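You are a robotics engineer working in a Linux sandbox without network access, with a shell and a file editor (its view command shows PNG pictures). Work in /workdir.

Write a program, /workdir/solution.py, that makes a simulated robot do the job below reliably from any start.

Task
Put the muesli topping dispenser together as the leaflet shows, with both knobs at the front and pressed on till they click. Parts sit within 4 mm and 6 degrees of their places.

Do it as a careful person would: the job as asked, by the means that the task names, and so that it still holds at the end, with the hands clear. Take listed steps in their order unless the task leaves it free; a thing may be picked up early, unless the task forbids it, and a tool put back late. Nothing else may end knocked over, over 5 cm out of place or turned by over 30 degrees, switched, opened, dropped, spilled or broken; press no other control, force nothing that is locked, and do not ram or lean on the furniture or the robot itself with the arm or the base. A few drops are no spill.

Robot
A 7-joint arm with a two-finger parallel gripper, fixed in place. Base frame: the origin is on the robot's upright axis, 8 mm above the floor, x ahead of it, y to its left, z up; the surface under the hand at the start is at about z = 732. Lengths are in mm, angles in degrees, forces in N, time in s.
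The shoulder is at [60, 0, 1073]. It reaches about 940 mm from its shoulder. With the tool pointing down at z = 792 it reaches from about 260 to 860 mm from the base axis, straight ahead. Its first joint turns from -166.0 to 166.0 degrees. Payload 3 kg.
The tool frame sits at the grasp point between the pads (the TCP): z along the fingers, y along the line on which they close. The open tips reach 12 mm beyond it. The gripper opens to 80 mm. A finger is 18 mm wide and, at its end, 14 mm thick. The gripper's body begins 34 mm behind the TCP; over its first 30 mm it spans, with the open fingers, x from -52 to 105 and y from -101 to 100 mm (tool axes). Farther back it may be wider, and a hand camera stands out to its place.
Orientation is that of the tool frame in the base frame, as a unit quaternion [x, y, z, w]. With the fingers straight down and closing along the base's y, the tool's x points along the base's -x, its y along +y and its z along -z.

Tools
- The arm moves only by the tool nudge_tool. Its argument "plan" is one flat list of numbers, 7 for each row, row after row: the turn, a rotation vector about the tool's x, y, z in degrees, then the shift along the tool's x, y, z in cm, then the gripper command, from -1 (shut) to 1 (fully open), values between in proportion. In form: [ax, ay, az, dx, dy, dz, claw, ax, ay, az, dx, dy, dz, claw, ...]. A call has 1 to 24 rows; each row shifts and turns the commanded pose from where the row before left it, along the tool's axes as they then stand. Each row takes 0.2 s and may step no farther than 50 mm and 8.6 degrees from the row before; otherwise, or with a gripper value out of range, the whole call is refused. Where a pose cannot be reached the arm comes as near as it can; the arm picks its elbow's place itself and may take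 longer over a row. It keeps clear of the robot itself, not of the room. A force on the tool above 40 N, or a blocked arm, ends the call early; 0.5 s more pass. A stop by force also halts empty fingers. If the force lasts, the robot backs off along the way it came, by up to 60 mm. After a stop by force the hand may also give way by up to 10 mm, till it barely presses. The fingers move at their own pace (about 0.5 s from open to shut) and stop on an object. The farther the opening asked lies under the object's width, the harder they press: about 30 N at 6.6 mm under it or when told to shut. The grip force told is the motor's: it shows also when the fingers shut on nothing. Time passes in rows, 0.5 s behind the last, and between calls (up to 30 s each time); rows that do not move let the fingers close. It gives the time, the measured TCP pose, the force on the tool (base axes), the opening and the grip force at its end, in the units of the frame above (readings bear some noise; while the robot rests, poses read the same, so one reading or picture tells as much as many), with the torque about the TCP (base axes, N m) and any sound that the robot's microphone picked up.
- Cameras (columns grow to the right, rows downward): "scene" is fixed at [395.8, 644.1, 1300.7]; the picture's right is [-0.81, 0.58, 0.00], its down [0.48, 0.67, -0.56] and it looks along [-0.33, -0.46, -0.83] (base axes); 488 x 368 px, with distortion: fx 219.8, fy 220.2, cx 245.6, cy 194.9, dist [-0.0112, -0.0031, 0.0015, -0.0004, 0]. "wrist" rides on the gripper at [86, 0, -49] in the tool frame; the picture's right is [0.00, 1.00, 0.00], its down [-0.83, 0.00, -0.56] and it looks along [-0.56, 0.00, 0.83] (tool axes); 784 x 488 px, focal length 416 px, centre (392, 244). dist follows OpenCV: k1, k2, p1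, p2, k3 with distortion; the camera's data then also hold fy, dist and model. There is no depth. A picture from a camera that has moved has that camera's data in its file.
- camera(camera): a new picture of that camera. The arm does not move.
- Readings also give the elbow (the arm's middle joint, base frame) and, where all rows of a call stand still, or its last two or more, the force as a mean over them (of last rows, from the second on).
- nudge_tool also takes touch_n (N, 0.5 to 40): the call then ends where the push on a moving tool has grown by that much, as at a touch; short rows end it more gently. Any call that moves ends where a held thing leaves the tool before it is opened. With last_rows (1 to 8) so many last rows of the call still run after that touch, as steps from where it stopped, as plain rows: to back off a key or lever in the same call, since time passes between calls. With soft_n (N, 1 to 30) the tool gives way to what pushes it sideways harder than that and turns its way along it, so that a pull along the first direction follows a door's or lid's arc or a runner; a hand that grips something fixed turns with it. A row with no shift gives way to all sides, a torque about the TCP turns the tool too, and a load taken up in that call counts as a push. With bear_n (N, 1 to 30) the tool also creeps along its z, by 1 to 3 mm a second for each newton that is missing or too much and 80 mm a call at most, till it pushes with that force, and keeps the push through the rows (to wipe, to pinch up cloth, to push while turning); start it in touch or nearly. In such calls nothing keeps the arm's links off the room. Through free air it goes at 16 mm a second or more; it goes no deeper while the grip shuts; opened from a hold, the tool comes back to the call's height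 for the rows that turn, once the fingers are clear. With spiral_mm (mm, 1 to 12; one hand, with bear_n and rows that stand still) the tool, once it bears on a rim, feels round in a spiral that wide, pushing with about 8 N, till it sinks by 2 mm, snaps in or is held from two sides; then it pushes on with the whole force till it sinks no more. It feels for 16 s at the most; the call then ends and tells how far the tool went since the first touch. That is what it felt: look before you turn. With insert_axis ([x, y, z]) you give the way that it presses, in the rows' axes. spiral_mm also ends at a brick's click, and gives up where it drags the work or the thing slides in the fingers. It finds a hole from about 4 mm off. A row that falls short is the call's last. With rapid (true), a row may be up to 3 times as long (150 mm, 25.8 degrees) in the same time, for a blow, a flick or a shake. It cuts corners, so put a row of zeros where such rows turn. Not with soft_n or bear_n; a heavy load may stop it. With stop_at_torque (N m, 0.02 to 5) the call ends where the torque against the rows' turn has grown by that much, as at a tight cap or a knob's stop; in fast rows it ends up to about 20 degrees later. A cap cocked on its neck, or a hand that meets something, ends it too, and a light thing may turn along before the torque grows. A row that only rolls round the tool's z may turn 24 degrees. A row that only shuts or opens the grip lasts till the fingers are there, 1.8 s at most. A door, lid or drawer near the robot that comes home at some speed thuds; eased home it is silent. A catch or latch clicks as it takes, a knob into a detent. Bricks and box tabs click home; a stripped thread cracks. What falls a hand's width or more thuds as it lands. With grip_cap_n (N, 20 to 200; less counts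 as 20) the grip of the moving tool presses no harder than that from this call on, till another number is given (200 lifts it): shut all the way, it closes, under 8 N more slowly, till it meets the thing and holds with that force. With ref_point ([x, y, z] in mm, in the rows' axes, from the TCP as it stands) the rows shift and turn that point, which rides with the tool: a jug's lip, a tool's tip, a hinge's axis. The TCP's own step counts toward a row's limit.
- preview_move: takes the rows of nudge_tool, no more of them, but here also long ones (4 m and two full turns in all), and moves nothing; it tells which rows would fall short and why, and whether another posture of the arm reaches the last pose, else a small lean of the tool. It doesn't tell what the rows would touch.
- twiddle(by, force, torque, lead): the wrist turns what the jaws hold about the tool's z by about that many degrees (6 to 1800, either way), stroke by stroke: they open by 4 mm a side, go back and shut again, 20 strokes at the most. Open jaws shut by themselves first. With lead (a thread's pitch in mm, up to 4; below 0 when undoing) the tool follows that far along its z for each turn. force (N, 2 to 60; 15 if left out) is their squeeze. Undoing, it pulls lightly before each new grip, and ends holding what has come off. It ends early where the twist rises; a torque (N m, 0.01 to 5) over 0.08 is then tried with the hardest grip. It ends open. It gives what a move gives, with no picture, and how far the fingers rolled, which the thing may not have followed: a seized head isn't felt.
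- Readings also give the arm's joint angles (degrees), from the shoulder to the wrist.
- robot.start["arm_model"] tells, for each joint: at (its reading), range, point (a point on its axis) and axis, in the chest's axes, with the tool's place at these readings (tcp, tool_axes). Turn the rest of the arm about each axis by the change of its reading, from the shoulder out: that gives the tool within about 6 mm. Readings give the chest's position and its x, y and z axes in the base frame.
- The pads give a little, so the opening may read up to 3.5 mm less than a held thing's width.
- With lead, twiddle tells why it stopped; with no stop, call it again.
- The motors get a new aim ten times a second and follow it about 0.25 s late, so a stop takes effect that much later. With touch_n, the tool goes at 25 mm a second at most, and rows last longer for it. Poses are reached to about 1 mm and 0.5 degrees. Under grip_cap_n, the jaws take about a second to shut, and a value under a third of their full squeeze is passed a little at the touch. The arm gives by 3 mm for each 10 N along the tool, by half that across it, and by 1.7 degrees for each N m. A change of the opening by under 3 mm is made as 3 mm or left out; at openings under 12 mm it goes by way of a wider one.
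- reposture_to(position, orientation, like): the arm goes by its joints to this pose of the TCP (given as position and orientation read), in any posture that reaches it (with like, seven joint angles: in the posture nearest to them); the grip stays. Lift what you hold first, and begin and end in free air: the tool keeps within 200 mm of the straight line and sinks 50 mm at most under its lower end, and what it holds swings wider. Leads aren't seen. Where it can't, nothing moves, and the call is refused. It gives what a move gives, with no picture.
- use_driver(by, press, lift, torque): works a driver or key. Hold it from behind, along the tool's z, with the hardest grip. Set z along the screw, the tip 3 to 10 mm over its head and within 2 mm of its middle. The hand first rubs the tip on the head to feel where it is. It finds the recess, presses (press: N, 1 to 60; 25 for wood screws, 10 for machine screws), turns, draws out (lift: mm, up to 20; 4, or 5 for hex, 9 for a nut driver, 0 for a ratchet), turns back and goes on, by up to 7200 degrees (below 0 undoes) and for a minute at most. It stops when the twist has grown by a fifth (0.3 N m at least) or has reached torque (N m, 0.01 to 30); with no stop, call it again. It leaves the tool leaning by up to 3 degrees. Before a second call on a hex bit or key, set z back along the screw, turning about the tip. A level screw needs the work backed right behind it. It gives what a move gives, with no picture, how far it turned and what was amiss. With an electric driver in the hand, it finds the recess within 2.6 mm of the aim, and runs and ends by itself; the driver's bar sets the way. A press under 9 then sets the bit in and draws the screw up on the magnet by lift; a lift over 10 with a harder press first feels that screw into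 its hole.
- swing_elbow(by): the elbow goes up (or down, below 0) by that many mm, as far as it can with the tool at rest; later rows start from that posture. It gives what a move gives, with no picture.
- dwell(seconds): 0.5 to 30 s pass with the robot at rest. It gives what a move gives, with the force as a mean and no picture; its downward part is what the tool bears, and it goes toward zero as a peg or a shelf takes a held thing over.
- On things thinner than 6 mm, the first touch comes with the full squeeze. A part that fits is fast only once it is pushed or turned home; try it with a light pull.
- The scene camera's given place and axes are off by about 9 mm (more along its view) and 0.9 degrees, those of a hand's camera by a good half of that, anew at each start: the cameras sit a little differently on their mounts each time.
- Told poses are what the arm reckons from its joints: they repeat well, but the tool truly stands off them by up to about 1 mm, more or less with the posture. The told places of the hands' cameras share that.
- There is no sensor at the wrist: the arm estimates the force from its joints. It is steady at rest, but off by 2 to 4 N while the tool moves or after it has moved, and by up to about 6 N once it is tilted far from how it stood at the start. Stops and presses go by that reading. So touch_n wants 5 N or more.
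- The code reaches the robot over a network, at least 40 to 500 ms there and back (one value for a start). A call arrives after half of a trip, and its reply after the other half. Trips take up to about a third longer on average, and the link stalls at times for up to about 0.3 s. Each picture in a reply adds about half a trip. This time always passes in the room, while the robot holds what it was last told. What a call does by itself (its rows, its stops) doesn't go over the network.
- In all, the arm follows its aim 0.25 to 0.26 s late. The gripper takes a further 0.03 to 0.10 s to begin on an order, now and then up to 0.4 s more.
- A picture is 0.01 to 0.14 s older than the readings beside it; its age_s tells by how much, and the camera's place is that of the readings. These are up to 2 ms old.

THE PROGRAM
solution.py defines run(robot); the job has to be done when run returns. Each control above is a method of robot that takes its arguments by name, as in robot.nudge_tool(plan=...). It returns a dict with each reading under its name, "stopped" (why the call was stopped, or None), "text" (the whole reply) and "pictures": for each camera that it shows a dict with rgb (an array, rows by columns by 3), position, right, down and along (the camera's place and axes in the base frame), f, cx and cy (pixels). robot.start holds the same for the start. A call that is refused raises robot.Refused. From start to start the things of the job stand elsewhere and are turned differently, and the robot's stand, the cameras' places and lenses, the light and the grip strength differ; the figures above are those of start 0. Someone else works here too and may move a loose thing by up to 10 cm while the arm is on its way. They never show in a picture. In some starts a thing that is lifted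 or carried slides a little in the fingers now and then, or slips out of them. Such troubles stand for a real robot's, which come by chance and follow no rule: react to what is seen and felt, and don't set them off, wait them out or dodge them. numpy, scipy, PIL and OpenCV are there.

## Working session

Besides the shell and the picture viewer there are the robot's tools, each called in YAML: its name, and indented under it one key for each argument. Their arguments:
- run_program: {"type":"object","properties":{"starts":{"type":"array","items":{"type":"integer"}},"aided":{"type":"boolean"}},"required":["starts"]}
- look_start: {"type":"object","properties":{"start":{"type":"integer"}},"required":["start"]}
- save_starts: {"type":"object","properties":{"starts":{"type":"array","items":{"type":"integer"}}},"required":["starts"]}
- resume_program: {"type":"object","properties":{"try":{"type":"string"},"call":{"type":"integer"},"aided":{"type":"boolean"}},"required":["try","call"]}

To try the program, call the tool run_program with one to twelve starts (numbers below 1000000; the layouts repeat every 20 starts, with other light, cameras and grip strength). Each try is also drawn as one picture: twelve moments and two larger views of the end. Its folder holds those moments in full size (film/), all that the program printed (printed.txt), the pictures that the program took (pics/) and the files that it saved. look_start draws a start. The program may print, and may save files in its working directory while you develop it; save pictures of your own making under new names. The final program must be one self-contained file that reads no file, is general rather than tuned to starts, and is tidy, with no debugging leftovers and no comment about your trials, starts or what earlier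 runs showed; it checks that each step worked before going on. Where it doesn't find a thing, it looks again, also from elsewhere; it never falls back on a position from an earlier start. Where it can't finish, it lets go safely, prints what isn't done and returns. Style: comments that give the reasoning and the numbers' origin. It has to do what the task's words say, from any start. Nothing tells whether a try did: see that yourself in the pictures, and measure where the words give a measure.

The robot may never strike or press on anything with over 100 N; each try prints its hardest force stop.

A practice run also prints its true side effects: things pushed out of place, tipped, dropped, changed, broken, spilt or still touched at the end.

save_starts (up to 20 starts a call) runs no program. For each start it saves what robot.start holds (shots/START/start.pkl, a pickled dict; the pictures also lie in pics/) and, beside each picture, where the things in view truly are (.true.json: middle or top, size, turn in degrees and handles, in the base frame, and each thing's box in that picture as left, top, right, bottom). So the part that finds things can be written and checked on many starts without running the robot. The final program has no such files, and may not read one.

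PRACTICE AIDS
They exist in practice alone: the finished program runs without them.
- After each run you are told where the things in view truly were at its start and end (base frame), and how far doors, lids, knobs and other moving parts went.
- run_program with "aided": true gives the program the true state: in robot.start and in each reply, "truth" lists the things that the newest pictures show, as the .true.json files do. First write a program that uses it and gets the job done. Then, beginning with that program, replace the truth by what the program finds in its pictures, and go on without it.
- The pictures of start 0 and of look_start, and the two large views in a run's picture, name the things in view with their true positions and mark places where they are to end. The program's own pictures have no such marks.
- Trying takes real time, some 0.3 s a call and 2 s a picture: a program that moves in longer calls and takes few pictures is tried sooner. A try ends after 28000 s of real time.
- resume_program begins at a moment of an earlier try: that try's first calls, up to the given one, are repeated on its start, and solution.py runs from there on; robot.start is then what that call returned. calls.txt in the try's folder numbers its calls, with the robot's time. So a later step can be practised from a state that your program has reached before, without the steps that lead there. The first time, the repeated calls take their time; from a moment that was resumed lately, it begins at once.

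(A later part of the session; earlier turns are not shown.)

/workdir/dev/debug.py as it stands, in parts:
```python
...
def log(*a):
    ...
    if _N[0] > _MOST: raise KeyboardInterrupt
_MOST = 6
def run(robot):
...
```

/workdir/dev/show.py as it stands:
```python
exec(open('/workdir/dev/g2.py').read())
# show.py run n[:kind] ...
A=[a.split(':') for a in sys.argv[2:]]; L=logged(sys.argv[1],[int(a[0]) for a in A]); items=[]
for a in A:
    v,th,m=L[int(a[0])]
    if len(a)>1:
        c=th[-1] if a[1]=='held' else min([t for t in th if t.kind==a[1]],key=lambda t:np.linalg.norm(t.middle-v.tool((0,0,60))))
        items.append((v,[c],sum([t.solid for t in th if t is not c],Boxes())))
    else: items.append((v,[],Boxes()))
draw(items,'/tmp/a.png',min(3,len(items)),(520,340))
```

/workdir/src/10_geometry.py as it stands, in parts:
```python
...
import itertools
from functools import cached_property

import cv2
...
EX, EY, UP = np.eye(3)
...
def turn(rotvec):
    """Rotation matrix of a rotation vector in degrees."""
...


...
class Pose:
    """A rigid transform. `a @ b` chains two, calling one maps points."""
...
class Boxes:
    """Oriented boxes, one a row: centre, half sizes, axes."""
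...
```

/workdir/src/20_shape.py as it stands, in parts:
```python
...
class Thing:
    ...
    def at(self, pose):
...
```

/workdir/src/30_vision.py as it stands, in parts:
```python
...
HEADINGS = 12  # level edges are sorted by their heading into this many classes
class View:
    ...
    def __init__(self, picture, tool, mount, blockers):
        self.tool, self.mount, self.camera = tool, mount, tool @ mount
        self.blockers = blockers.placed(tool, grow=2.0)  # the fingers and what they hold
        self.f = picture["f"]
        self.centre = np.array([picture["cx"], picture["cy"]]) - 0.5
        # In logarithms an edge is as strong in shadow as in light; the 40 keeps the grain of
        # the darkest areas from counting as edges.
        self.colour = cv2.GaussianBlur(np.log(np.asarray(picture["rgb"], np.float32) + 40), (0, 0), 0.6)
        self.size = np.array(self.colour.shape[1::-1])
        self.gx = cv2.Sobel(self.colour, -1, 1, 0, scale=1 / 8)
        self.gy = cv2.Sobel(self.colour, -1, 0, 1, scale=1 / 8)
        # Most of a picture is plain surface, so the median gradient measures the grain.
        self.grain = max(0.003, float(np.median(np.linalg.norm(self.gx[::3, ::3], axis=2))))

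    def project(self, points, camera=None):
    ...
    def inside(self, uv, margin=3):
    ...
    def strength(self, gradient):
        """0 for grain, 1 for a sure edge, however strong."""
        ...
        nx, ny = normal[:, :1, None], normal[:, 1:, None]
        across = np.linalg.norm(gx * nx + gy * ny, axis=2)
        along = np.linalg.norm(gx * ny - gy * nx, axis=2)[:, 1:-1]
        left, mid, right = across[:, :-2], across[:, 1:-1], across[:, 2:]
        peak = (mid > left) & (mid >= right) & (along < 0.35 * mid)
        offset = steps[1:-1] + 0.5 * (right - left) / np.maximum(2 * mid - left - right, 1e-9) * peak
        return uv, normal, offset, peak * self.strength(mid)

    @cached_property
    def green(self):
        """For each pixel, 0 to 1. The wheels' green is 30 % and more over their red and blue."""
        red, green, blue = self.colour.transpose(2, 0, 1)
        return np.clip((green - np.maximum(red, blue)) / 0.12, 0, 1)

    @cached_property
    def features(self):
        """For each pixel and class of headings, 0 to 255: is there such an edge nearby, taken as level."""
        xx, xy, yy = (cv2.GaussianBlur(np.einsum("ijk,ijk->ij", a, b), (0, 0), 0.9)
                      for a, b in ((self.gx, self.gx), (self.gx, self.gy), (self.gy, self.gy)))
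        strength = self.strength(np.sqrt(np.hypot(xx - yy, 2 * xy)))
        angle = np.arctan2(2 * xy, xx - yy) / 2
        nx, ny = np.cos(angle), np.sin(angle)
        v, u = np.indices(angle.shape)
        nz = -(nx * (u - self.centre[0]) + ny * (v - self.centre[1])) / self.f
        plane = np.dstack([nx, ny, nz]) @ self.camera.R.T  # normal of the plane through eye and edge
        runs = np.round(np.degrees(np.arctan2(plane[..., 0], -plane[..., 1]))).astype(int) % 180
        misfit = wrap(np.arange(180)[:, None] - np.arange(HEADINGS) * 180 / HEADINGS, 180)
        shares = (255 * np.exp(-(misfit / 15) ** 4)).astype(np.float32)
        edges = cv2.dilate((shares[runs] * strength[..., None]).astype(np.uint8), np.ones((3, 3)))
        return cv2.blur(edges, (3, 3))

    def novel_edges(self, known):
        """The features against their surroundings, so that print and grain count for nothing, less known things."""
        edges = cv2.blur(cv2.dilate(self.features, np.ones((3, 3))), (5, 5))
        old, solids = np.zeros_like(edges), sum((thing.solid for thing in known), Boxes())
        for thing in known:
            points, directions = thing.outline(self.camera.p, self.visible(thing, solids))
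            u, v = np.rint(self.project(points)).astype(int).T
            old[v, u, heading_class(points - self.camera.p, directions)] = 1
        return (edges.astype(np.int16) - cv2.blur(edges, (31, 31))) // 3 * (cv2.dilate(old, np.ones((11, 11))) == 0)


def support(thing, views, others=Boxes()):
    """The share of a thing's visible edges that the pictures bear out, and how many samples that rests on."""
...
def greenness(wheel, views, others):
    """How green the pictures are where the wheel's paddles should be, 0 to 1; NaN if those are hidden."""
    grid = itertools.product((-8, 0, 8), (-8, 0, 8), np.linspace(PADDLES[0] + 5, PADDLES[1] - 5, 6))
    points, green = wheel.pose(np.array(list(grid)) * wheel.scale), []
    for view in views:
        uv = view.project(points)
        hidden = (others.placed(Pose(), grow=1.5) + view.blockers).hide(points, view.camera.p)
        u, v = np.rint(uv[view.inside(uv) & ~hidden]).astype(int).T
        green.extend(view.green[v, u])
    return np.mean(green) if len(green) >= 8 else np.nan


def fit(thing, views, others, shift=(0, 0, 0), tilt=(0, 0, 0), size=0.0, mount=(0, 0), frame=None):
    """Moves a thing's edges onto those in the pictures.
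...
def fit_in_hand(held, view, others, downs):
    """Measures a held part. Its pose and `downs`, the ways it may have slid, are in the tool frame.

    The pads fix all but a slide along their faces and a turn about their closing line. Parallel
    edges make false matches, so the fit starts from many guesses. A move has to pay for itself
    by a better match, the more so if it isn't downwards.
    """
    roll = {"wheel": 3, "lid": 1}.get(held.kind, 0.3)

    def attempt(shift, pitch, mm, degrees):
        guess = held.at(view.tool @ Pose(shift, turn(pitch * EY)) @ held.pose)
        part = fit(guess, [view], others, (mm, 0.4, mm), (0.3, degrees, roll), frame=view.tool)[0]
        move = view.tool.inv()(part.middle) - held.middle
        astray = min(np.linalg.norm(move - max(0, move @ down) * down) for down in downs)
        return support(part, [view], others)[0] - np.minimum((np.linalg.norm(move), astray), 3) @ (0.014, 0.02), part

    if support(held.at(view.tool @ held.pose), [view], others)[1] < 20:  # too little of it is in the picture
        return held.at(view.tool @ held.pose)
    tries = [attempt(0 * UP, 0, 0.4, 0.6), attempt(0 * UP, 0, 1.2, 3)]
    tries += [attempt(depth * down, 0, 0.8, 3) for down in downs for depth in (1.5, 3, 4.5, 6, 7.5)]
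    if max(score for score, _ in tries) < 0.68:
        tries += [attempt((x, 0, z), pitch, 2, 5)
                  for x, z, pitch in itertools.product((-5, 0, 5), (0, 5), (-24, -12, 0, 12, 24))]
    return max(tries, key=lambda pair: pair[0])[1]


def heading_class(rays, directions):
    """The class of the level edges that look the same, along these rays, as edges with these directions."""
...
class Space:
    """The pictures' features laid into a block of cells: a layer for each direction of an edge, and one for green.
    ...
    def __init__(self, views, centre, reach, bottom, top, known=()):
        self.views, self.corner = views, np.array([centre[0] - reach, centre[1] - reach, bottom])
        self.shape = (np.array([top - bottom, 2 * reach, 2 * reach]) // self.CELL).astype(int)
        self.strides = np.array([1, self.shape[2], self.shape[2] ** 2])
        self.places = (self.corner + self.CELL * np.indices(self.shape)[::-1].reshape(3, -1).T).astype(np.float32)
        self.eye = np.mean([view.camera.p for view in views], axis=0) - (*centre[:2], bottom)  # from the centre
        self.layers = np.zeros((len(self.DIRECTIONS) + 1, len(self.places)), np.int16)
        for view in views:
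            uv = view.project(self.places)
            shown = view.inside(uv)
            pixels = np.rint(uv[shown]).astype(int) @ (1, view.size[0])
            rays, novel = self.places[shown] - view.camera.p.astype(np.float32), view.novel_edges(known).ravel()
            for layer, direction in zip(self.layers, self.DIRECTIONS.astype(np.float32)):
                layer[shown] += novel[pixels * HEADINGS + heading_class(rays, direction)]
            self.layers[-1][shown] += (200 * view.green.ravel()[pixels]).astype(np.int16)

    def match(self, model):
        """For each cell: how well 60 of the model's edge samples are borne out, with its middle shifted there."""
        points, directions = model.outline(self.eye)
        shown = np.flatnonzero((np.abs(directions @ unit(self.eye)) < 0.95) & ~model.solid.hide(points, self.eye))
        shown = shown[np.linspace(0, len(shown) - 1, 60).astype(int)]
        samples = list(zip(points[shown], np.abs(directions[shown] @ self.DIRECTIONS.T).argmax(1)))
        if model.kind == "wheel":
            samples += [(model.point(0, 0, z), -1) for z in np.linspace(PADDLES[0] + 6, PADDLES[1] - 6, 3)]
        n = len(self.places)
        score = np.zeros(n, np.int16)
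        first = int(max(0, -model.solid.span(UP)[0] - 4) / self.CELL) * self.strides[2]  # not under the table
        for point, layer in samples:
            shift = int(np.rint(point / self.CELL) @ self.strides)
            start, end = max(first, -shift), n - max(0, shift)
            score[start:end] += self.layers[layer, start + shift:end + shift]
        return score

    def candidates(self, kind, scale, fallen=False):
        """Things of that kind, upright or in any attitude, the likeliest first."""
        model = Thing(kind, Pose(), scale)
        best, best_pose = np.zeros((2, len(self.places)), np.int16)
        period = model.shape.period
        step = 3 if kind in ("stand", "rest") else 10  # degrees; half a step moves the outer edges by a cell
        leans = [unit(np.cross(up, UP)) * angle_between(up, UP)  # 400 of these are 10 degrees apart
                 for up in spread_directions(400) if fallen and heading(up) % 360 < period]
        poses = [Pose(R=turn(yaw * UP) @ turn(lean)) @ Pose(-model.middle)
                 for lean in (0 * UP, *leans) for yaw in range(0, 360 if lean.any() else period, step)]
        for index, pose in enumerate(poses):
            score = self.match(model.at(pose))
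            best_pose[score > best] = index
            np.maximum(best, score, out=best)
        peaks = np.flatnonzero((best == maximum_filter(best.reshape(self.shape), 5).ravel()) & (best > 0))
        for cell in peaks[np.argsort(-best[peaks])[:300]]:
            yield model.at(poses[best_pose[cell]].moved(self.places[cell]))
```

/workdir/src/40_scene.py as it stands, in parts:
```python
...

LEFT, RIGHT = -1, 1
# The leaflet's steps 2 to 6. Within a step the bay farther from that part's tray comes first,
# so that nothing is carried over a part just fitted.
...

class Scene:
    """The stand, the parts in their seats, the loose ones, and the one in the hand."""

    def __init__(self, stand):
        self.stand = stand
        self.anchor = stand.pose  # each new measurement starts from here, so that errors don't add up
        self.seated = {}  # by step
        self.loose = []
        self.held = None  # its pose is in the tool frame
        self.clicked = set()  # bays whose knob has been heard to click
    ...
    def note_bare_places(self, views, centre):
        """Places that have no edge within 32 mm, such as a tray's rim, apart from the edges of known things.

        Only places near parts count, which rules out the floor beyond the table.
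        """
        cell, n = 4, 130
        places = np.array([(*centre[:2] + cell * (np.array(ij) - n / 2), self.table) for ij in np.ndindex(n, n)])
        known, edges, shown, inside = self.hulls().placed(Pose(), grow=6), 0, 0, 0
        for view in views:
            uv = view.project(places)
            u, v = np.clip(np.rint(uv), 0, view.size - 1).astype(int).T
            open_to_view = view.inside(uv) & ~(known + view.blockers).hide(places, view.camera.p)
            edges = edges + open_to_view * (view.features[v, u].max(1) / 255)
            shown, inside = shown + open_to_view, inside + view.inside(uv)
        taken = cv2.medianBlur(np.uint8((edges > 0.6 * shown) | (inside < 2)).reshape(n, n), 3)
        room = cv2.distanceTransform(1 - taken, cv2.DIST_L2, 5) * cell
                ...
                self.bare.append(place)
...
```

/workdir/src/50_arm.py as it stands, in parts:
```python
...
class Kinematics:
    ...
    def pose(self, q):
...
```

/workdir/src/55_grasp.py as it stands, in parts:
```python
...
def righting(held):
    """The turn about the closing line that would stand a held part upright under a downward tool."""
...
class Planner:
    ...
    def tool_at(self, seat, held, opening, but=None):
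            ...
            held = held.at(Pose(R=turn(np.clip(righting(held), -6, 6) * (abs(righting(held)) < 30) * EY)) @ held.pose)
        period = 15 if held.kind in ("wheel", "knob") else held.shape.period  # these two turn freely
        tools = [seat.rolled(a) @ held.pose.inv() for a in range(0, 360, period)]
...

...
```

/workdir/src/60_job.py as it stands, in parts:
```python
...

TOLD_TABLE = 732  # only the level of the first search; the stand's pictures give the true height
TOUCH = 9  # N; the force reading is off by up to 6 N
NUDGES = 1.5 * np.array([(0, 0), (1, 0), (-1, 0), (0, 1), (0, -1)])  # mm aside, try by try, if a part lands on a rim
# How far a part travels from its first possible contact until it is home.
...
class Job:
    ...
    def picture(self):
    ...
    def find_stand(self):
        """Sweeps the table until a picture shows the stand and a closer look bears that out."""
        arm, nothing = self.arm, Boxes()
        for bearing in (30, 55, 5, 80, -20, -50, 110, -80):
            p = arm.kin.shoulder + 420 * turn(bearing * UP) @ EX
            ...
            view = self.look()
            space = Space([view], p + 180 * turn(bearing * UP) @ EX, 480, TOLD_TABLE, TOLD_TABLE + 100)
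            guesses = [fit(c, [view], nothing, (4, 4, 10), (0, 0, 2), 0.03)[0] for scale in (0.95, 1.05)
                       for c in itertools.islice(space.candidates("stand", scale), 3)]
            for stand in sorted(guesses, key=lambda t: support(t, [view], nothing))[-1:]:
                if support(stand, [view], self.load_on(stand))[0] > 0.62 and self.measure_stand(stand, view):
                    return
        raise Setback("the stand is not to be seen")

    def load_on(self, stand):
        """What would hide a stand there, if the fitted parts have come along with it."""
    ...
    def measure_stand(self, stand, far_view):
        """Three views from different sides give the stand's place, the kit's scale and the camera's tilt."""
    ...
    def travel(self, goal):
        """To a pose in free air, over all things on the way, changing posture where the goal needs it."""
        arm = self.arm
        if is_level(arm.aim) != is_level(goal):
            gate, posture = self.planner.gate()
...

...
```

```bash
cd /workdir && cat dev/t_first.py; /usr/bin/time -v python3 dev/t_first.py 045_start104 2>&1 | grep -v "^\s[A-LN-Z]" | head; grep PICK runs/045_start100/log.txt | tail -4;  python3 dev/show.py 045_start100 409:held 413:held 466:held
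```

```text
"""regression of the first searches: stand in the far view, parts on the trays"""
exec(open('/workdir/dev/cases.py').read()); TOLD_TABLE=732
for d in sorted(sum(([f[:-10] for f in glob.glob(f'/workdir/runs/{a}/meta.json')] for a in A),[])):
    r=d.split('/')[-1]; m=json.load(open(d+'/meta.json')); i=[k for k,x in enumerate(m) if 'things' in x][0]; t0=time.time()
    L=list(logged(r,[x['n'] for x in [m[i-4]]+m[i:i+6]]).values()); st=L[1][1][0]; view=L[0][0]; nothing=Boxes()
    space = Space([view], view.tool.p - 180 * view.tool.R[:,0], 480, TOLD_TABLE, TOLD_TABLE + 100)
    G=[fit(c, [view], nothing, (4, 4, 10), (0, 0, 2), 0.03)[0] for scale in (0.95, 1.05) for c in itertools.islice(space.candidates("stand", scale), 3)]
    S=[support(g,[view])[0] for g in G]; b=G[int(np.argmax(S))]; sc=Scene(st); low=[]
    for k,side in enumerate((1,-1)):
        V=[v for v,_,_ in L[1+3*k:4+3*k]]; n=len(sc.loose); sc.search(V,st.pose((300*side,0,30)),False); low+=[support(t,V,sc.solids(but=t))[0] for t in sc.loose[n:]]
    old=[Thing(k,Pose(p,R),s) for k,p,R,s in m[i+6]['things'][1:]]
    E=[(round(min([np.linalg.norm(t.middle-o.middle) for t in sc.loose if t.kind==o.kind],default=999),1),o.kind) for o in old]
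    print(r[4:],'stand %.2f x%d d%.0f a%.0f'%(max(S),sum(s>.62 for s in S),b.pose.gap(st.pose),b.pose.angle_to(st.pose)),len(sc.loose),'%s %s'%max(E),'%.2f %.0fs'%(min(low),time.time()-t0),end='; ',flush=True)
bash: line 463: /usr/bin/time: No such file or directory
367 PICK hopper@[-371.8   54.7   56.5] t0 y51 cost 0.0 [ 0.   0.  98.3] tilt 0 wy -38
392 PICK hopper@[-333.1  -71.2   28.6] t90 y-74 cost 2.8 [ 0.   0.  98.3] tilt 50 wy 100
476 PICK lid@[255.9  72.9  16.8] t0 y55 cost 0.7 [ 0.  0. 25.] tilt 10 wy 3
506 PICK lid@[360.5  78.4  16.6] t0 y56 cost 0.0 [ 0.  0. 25.] tilt 0 wy -3
```

View /tmp/a.png

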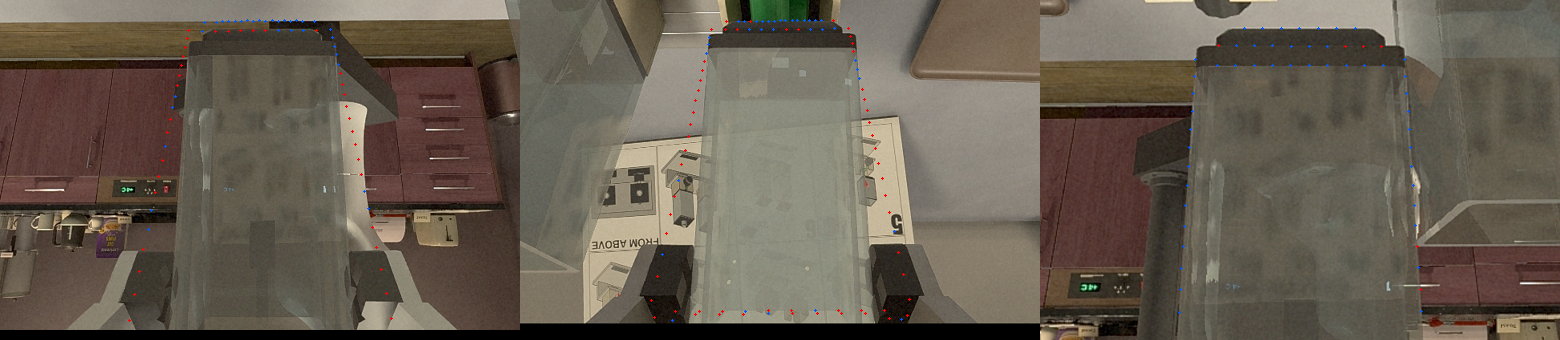

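```bash
cd /workdir && cat > /tmp/e.py <<'EOF'
import sys; sys.path.insert(0,'/workdir/dev'); from ed import *
sub('30','''        self.colour = cv2.GaussianBlur(np.log(np.asarray(picture["rgb"], np.float32) + 40), (0, 0), 0.6)
        self.size = np.array(self.colour.shape[1::-1])
        self.gx = cv2.Sobel(self.colour, -1, 1, 0, scale=1 / 8)
        self.gy = cv2.Sobel(self.colour, -1, 0, 1, scale=1 / 8)
''','''        colour = cv2.GaussianBlur(np.log(np.asarray(picture["rgb"], np.float32) + 40), (0, 0), 0.6)
        self.size = np.array(colour.shape[1::-1])
        self.gx = cv2.Sobel(colour, -1, 1, 0, scale=1 / 8)
        self.gy = cv2.Sobel(colour, -1, 0, 1, scale=1 / 8)
        red, green, blue = colour.transpose(2, 0, 1)  # the wheels' green is 30 % and more over their red and blue
        self.green = np.clip((green - np.maximum(red, blue)) / 0.12, 0, 1).astype(np.float16)
''','''    @cached_property
    def green(self):
        """For each pixel, 0 to 1. The wheels' green is 30 % and more over their red and blue."""
        red, green, blue = self.colour.transpose(2, 0, 1)
        return np.clip((green - np.maximum(red, blue)) / 0.12, 0, 1)

    @cached_property
''','','''        edges = cv2.dilate((shares[runs] * strength[..., None]).astype(np.uint8), np.ones((3, 3)))
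        return cv2.blur(edges, (3, 3))
''','''        edges = np.dstack([(share[runs] * strength).astype(np.uint8) for share in shares.T])
        return cv2.blur(cv2.dilate(edges, np.ones((3, 3))), (3, 3))
''','''        v, u = np.indices(angle.shape)
        nz = -(nx * (u - self.centre[0]) + ny * (v - self.centre[1])) / self.f
        plane = np.dstack([nx, ny, nz]) @ self.camera.R.T  # normal of the plane through eye and edge
        runs = np.round(np.degrees(np.arctan2(plane[..., 0], -plane[..., 1]))).astype(int) % 180
''','''        v, u = np.indices(angle.shape, sparse=True)
        nz = -(nx * (u - self.centre[0]) + ny * (v - self.centre[1])) / self.f
        x, y = (a * nx + b * ny + c * nz for a, b, c in self.camera.R[:2])  # normal of the plane through eye and edge
        runs = np.round(np.degrees(np.arctan2(x, -y))).astype(int) % 180
''','cv2.dilate(self.features, np','cv2.dilate(self.features(), np',
'cv2.blur(edges, (31, 31))) // 3 * (cv2','cv2.blur(edges, (31, 31))) * (cv2',
'    return np.mean(green) if','    return float(np.mean(green)) if',
'''        self.places = (self.corner + self.CELL * np.indices(self.shape)[::-1].reshape(3, -1).T).astype(np.float32)
''','',
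'''        self.layers = np.zeros((len(self.DIRECTIONS) + 1, len(self.places)), np.int16)
        for view in views:
            uv = view.project(self.places)
            shown = view.inside(uv)
            pixels = np.rint(uv[shown]).astype(int) @ (1, view.size[0])
            rays, novel = self.places[shown] - view.camera.p.astype(np.float32), view.novel_edges(known).ravel()
            for layer, direction in zip(self.layers, self.DIRECTIONS.astype(np.float32)):
                layer[shown] += novel[pixels * HEADINGS + heading_class(rays, direction)]
            self.layers[-1][shown] += (200 * view.green.ravel()[pixels]).astype(np.int16)
''','''        weight = 2 * len(views) + 1  # so that a cell's sum fits into a byte
        novelties = [(view.novel_edges(known).ravel() // weight).astype(np.int8) for view in views]
        self.layers = np.zeros((len(self.DIRECTIONS) + 1, self.shape.prod()), np.int8)
        for (view, novel), level in itertools.product(zip(views, novelties), range(self.shape[0])):
            cells = level * self.strides[2] + np.arange(self.strides[2])
            cells = cells[view.inside(view.project(self.place(cells)))]
            pixels = np.rint(view.project(self.place(cells))).astype(int) @ (1, view.size[0])
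            rays = (self.place(cells) - view.camera.p).astype(np.float32)
            for layer, direction in zip(self.layers, self.DIRECTIONS.astype(np.float32)):
                layer[cells] += novel[pixels * HEADINGS + heading_class(rays, direction)]
            self.layers[-1, cells] += (255 / weight * view.green.ravel()[pixels]).astype(np.int8)

    def place(self, cells):
        return self.corner + self.CELL * np.transpose(np.unravel_index(cells, self.shape)[::-1])
''','PADDLES[1] - 6, 3)]','PADDLES[1] - 6, 7)]','n = len(self.places)','n = self.shape.prod()','(2, len(self.places))','(2, self.shape.prod())','self.places[cell]','self.place(cell)',
'''        tries += [attempt((x, 0, z), pitch, 2, 5)
''','''        tries += [attempt(depth * down, 0, 2, 4) for down in downs for depth in range(10, 40, 4)]
        tries += [attempt((x, 0, z), pitch, 2, 5)
''')
sub('10','from functools import cached_property\n','')
sub('40','view.features[v, u]','view.features()[v, u]')
sub('60','''            space = Space([view], p + 180 * turn(bearing * UP) @ EX, 480, TOLD_TABLE, TOLD_TABLE + 100)
            guesses = [fit(c, [view], nothing, (4, 4, 10), (0, 0, 2), 0.03)[0] for scale in (0.95, 1.05)
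                       for c in itertools.islice(space.candidates("stand", scale), 3)]
            for stand in sorted(guesses, key=lambda t: support(t, [view], nothing))[-1:]:
                if support(stand, [view], self.load_on(stand))[0] > 0.62 and self.measure_stand(stand, view):
                    return
''','''            stand = likeliest_stand(view, p + 180 * turn(bearing * UP) @ EX)
            if stand and support(stand, [view], self.load_on(stand))[0] > 0.62 and self.measure_stand(stand, view):
                return
''','        arm, nothing = self.arm, Boxes()\n','        arm = self.arm\n',
'''TOLD_TABLE = 732  # only the level of the first search; the stand's pictures give the true height
''','')
sub('40','''class Scene:
''','''def likeliest_stand(view, centre):
    """The best match for the stand within 480 mm of `centre`, or None."""
    space = Space([view], centre, 480, TOLD_TABLE, TOLD_TABLE + 100)
    guesses = [fit(candidate, [view], Boxes(), (4, 4, 10), (0, 0, 2), 0.03)[0] for scale in (0.95, 1.05)
               for candidate in itertools.islice(space.candidates("stand", scale), 3)]
    return max(guesses, key=lambda stand: support(stand, [view]), default=None)


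class Scene:
''','''LEFT, RIGHT = -1, 1
''','''TOLD_TABLE = 732  # only the level of the first search; the stand's pictures give the true height
LEFT, RIGHT = -1, 1
''')
sub('55','''        period = 15 if''','''        if held.kind == "knob":  # its tilt is known to 3 degrees, and the shaft rights that much
            held = held.at(Pose(held.pose.p, turn(np.clip(righting(held), -3, 3) * EY) @ held.pose.R))
        period = 15 if''')
sub('/workdir/dev/t_mem.py',"view.features;","view.features();")
sub('/workdir/dev/debug.py',"_MOST = 6","_MOST = 16")
EOF
python3 /tmp/e.py; python3 dev/t_mem.py; cat dev/t_space.py dev/cases.py
```

```text
import 82 82 0.5s
features 138 103 0.6s
space 192 192 1.5s
cand 196 196 2.1s
search 7 201 152 21.1s
bare 201 139 21.4s
search 11 236 177 32.3s
bare 236 166 32.6s
exec(open('/workdir/dev/cases.py').read())
C=[('039_start3',[62,66,70],'chute',np.array([-46,-5,100.]),None)]+list(cases('0[34]*'))+list(cases('027*'))
for i in range(int(A[0]),len(C),2) if len(A)==1 else map(int,A):
    cs=C[i]; sc,V,c,P,true=load_case(*cs); t0=time.time(); before=sc.things(); sc.search(V,c,True); new=[t for t in sc.things() if t not in before]
    b=min([t for t in new if t.kind==cs[2]],key=lambda t:np.linalg.norm(t.middle-P),default=None)
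    ok=b and np.linalg.norm(b.middle-P)<2.5 and (not true or angle_between(true.pose.R[:,2],b.pose.R[:,2])<5)
    print(f'{i}:ok({time.time()-t0:.0f})' if ok and len(new)==1 else f'\n{i} {cs[0]} {cs[1]} {cs[2]} {P} '+str([(loc(sc,t),'%.2f'%support(t,V,sc.solids(but=t))[0]) for t in new])+'\n',end=' ',flush=True)
import sys; A=sys.argv[1:]; sys.argv=['x']
exec(open('/workdir/dev/t_search.py').read().replace("import sys; A=sys.argv[1:]; sys.argv=['x']","").replace("if __name__=='__main__' and len(A)>1","if 0"))
import re
def cases(pattern):
    """surveys of harness runs that found a fallen or moved part (or were listed by hand)"""
    for d in sorted(glob.glob(f'/workdir/runs/{pattern}')):
        r=d.split('/')[-1]
        try: M=json.load(open(d+'/meta.json')); L=open(d+'/log.txt').read().split('\n')
        except Exception: continue
        N=[x['n'] for x in M]; seen=[]
        for l in L:
            m=re.match(r' *(\d+) +found loose (\w+)@\[([^\]]*)\]',l)
            if m and int(m[1])>50:
                p=np.array(m[3].split(),float)
                if any(np.linalg.norm(p-q)<12 for q in seen): continue
                seen.append(p); i=N.index(int(m[1])); yield r,N[i-2:i+1],m[2],p,N[i+1] if i+1<len(N) else None
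def load_case(r,ns,kind,p,nxt):
    L=logged(r,ns); V=[L[n][0] for n in ns]; sc,kin,m=scene_at(r,nxt or ns[-1]); P=sc.stand.pose(p); true=None
    for t in sc.things():
        if t.kind==kind and np.linalg.norm(t.middle-P)<3: sc.forget(t); true=t
    v=V[-1].camera; c=v.p+v.R[:,2]*(sc.table+30-v.p[2])/v.R[2,2]
    return sc,V,c,P,true
```

```bash
cd /workdir && export OMP_NUM_THREADS=1; (timeout 570 python3 dev/t_space.py 0 > /tmp/m1.txt 2>&1 &  timeout 570 python3 dev/t_first.py '045_start10[0-57]' '044*' '038*' > /tmp/m2.txt 2>&1; wait); cat /tmp/m1.txt; echo; cat /tmp/m2.txt
```

```text
0:ok(46) 2:ok(26) 4:ok(26) 6:ok(47) 8:ok(16) 10:ok(46) 12:ok(45) 14:ok(44) 16:ok(25) 18:ok(24) 20:ok(16) 22:ok(15) 24:ok(24) 26:ok(16) 28:ok(15) 30:ok(30) 32:ok(38) 34:ok(25) 36:ok(30) 
start15 stand 0.90 x1 d10 a0 11 0.2 lid 0.73 22s; start17 stand 0.87 x1 d2 a0 11 0.2 lid 0.66 22s; start18 stand 0.86 x3 d7 a0 11 0.9 lid 0.65 21s; start19 stand 0.85 x1 d8 a0 11 0.1 lid 0.58 22s; start2 stand 0.82 x2 d14 a1 11 0.2 lid 0.68 22s; start0 stand 0.90 x1 d11 a0 11 0.0 wheel 0.67 21s; start12 stand 0.91 x2 d7 a1 11 0.0 wheel 0.65 22s; start14 stand 0.81 x2 d13 a0 11 0.0 wheel 0.66 22s; start4 stand 0.78 x2 d21 a1 11 0.0 wheel 0.60 21s; start6 stand 0.88 x1 d3 a0 11 0.0 wheel 0.63 21s; start9 stand 0.82 x2 d15 a0 11 0.0 wheel 0.58 20s; start100 stand 0.85 x2 d7 a1 11 0.0 wheel 0.65 21s; start101 stand 0.89 x1 d6 a0 11 0.1 lid 0.72 20s; start102 stand 0.86 x2 d25 a1 11 0.0 wheel 0.66 21s; start103 stand 0.92 x3 d7 a0 11 0.0 wheel 0.71 21s; start104 stand 0.88 x2 d11 a0 11 0.0 wheel 0.71 20s; start105 stand 0.84 x2 d15 a1 11 0.0 wheel 0.56 20s; start107 stand 0.88 x2 d30 a0 11 0.0 wheel 0.64 21s; 
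```

```bash
cd /workdir && cat build.sh && ls && ls dev src && wc -l src/*.py && cat dev/debug.py && cat dev/brief.sh
```

```text
#!/bin/bash
cd /workdir; cat src/*.py "$@" > solution.py; python3 -m py_compile solution.py && wc -l solution.py
__pycache__
build.sh
dev
pics
runs
shots
solution.py
src
start0
dev:
brief.sh
cal0.json
cal21.json
cal23.json
cal26.json
cal30.json
cal33.json
cal34.json
cal35.json
cal4.json
calb21.json
calb23.json
calb26.json
calb30.json
calb33.json
calb34.json
calb35.json
calb4.json
cases.py
chaos.py
collect.py
crops.py
debug.py
drop.py
ed.py
exp1.py
exp2.py
exp3.py
fallen.pkl
fallen.py
fit_f.py
fit_parts.py
fit_stand.py
fit_stand2.py
g2.py
geo.py
io_.py
kin.py
lay.py
layouts.json
lib0.py
lib1.py
mc.py
mont.py
old
run1.py
run2.py
run3.py
run4.py
show.py
space.py
t_bare.py
t_cal.py
t_cloud.py
t_design.py
t_f.py
t_fall.py
t_first.py
t_held.py
t_lev.py
t_lid.py
t_mem.py
t_park.py
t_parts.py
t_plan.py
t_plan2.py
t_search.py
t_seats.py
t_slide.py
t_space.py
t_stand.py
t_why.py

src:
10_geometry.py
20_shape.py
30_vision.py
40_scene.py
50_arm.py
55_grasp.py
60_job.py
  129 src/10_geometry.py
  225 src/20_shape.py
  299 src/30_vision.py
  268 src/40_scene.py
  251 src/50_arm.py
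  258 src/55_grasp.py
  450 src/60_job.py
 1880 total


# ================= development harness (never part of the final file)
import json, traceback
np.set_printoptions(suppress=True, precision=1, linewidth=220)
_LOG = []
_J = [None]
_KIND = {'dispenser stand': 'stand', 'cream chute': 'chute', 'green paddle wheel': 'wheel', 'black knob': 'knob', 'clear hopper': 'hopper', 'hopper lid': 'lid', 'wheel rest': 'rest'}
def log(*a):
    with open('log.txt', 'a') as f: f.write('%3d ' % _R.n + ' '.join(('%.2f' % x) if isinstance(x, float) else str(x) for x in a) + '\n')
class _Rob:
    n = 0; truth = []; meta = []
    def __getattr__(self, k):
        v = getattr(self.r, k)
        if k in ('start', 'Refused'): return v
        def f(**kw):
            try: o = v(**kw)
            except self.r.Refused as e: log('REFUSED', k, str(e)[:150]); raise
            self.n += 1
            if self.n > 1100: raise KeyboardInterrupt
            if k == 'camera':
                self.truth = o.get('truth') or []; self.meta.append(dict(n=self.n, truth=self.truth, p=_J[0].arm.pose.p.tolist(), R=_J[0].arm.pose.R.tolist(), width=_J[0].arm.width))
            if o.get('stopped'): log('STOP', k, o['stopped'], np.array(o['wrist_force']))
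            for l in o.get('text', '').split('\n'):
                if 'out of reach' in l: log('STOP REACH', l[45:300], np.array(o['joint angles']), np.array(o['position']))
            if o.get('heard'): log('HEARD', o['heard'])
            if k == 'nudge_tool' and getattr(_J[0], 'pressing', None) is not None:
                S = _J[0].scene.stand.pose; log('   press', S.inv()(o['position']), (np.array(o['wrist_force']) - _J[0].pressing) @ S.R, o['width'])
            return o
        return f
_R = _Rob()
def _err(t):
    c = [t.middle - x['centre'] for x in _R.truth if _KIND.get(x['name']) == t.kind]
    return min(c, key=np.linalg.norm) if c else ''
def _loc(t):
    sc = _J[0].scene
    return '%s@%s t%.0f y%.0f' % (t.kind, sc.stand.pose.inv()(t.middle) if t is not sc.stand else t.middle, angle_between(t.pose.R[:, 2], UP), heading(t.pose.R[:, 0]))
def _wrap(cls, name, pre=None, post=None):
    f = getattr(cls, name)
    def g(self, *a, **k):
        x = pre(self, *a, **k) if pre else None
        r = f(self, *a, **k)
        if post: post(self, r, x, *a, **k)
        return r
    setattr(cls, name, g)
def _follow(self, r, before, t, views, older=()):
    if r != r: return
    s = support(t, views, self.solids(but=t))
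    log('    follow', r >= STILL_THERE, _loc(t), '%.2f/%d' % s, 'moved %.1f' % np.linalg.norm(t.middle - before), 'err', _err(t))
_wrap(Scene, 'follow', lambda s, t, *v: t.middle, _follow)
_wrap(Scene, 'lose', lambda s, t: log('LOSE', _loc(t), 'err', _err(t)))
def _search(s, r, before, views, *a):
    for t in s.things():
        if t not in before: log('  found', 'loose' if t in s.loose else 'SEATED', _loc(t), '%.2f/%d' % support(t, views, s.solids(but=t)), 'err', _err(t))
    log('  missing', {k: s.missing(k) for k in KIT if s.missing(k)}, 'bare', len(s.bare))
_wrap(Scene, 'search', lambda s, *a: s.things(), _search)
_sw = greenness
def greenness(t, v, o):
    r = _sw(t, v, o)
    if r == r: log('    green', r >= STILL_THERE, _loc(t), float(r), 'err', _err(t))
    return r
def _held(self, r, x, view):
    h = self.scene.held; t = h.at(view.tool @ h.pose); b = view.blockers; view.blockers = Boxes(b.rows[:6]); s = support(t, [view], self.scene.solids()); view.blockers = b
    d = h.pose @ self.grasp.grip
    log('    held', h.kind, d.p, rotvec_of(d.R), '%.2f/%d' % s, 'w', self.arm.width, 'err', _err(t))
_wrap(Job, 'measure_held', None, _held)
def _look(self, view, x):
    m = _R.meta[-1]; m['mount'] = [self.mount.p.tolist(), self.mount.R.tolist()]; sc = self.scene
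    if sc: m['things'] = [[t.kind, t.pose.p.tolist(), t.pose.R.tolist(), t.scale] for t in sc.things() + ([sc.held.at(view.tool @ sc.held.pose)] if sc.held else [])]; m['held'] = bool(sc.held)
_wrap(Job, 'look', None, _look)
_wrap(Job, 'pick', lambda s, t, g: log('PICK', _loc(t), 'cost %.1f' % g.cost, g.pose.p, 'tilt %.0f' % angle_between((t.pose @ g.pose).R[:, 2], -UP), 'wy %.0f' % s.arm.kin.wrist_yaw(t.pose @ g.pose)))
_wrap(Job, 'install', lambda s, st: log('INSTALL', st))
_wrap(Job, 'set_down', lambda s, *a: log('SETDOWN'))
_wrap(Job, 'survey', lambda s, c, **k: log('SURVEY', s.scene.stand.pose.inv()(c)))
_wrap(Job, 'feel_to', lambda s, *a, **k: s.arm.force, lambda s, r, f, g, **k: log('  feel short', r, s.arm.pose.p - g.p, 'F', s.arm.force - f))
_wrap(Job, 'measure_stand', None, lambda s, r, *a: log('STAND', r, s.scene and _loc(s.scene.stand), s.scene and '%.3f' % s.scene.stand.scale, s.mount.p - TOLD_MOUNT.p))
_wrap(Job, 'press_knob', lambda s, *a: setattr(s, 'pressing', s.arm.force), lambda s, *a: setattr(s, 'pressing', None))
def _fore(s, *a):
    k = s.arm.kin; q = k.elbow_up(s.arm.pose)
    if q is not None: log('  forearm', '%.0f' % k.forearm(s.arm.joints).clearance(s.scene.hulls()), 'planned %.0f' % k.forearm(q).clearance(s.scene.hulls()), s.arm.joints - q)
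_wrap(Job, 'lift', _fore)
def _lev(s, *a):
    k = s.arm.kin; P, A = (x[0] for x in k.forward(s.arm.joints)[2:]); I = s.scene.stand.pose.inv()
    log('  level', s.arm.joints, 'margin %.0f' % k.margin(s.arm.joints), 'alpha %.0f' % angle_between(A[5], -UP), 'clr %.0f' % (k.forearm(s.arm.joints).span(UP)[0] - s.scene.table))
_wrap(Job, 'let_go', lambda s: _lev(s) if is_level(s.arm.pose) else None)
_wrap(Planner, 'level_way', None, lambda s, r, *a: log('  level way', len(r)))
_wrap(Arm, 'close_on', None, lambda s, r, x, w: log('  closed', s.width, 'of', float(w)))
_wrap(Arm, 'reposture', None, lambda s, *a: log('  reposture', s.joints))
_run, _print = run, print
_N = [0]
def print(*a):
    log('PRINT', *a); _print(_R.n, str(a[0]).replace('Looking again: ', '')[:60]); _N[0] += 1
    if _N[0] > _MOST: raise KeyboardInterrupt
_MOST = 16
def run(robot):
    _R.r = robot
    _wrap(Job, '__init__', lambda s, r: _J.__setitem__(0, s))
    try: _run(_R)
    except KeyboardInterrupt: _print('CUT')
    except Exception: log(traceback.format_exc()); _print(traceback.format_exc()[-600:])
    json.dump(_R.meta, open('meta.json', 'w'))
#!/bin/bash
# brief.sh RUN [from to]
for d in /workdir/runs/$1; do echo "== $(basename $d)"; grep -E "feel|INSTALL|PRINT|LOSE|PICK|SETD|found|HEARD|SURVEY|STOP|REFUSED|Error|missing" $d/log.txt | grep -v "REACH n: row 1 \[\|missing {}\|PRINT.*\(forced\|slipped\|stopped in\)\|SURVEY" | awk -v a=${2:-45} -v b=${3:-9999} '$1>=a && $1<=b' | cut -c1-110 | awk '/feel/{printf " [%s]", $4; next} /INSTALL/{printf " I%s", $1; next} /HEARD/{printf " %s", $3; next} /STOP.*as much as/{printf " touch"; next} /PICK/{split($3,k,"@"); match($0,/cost [0-9.]+/); printf " | %s %s%s", $1, k[1], substr($0,RSTART+4,RLENGTH-4); next} {printf "\n%s", $0}'; echo; done
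```

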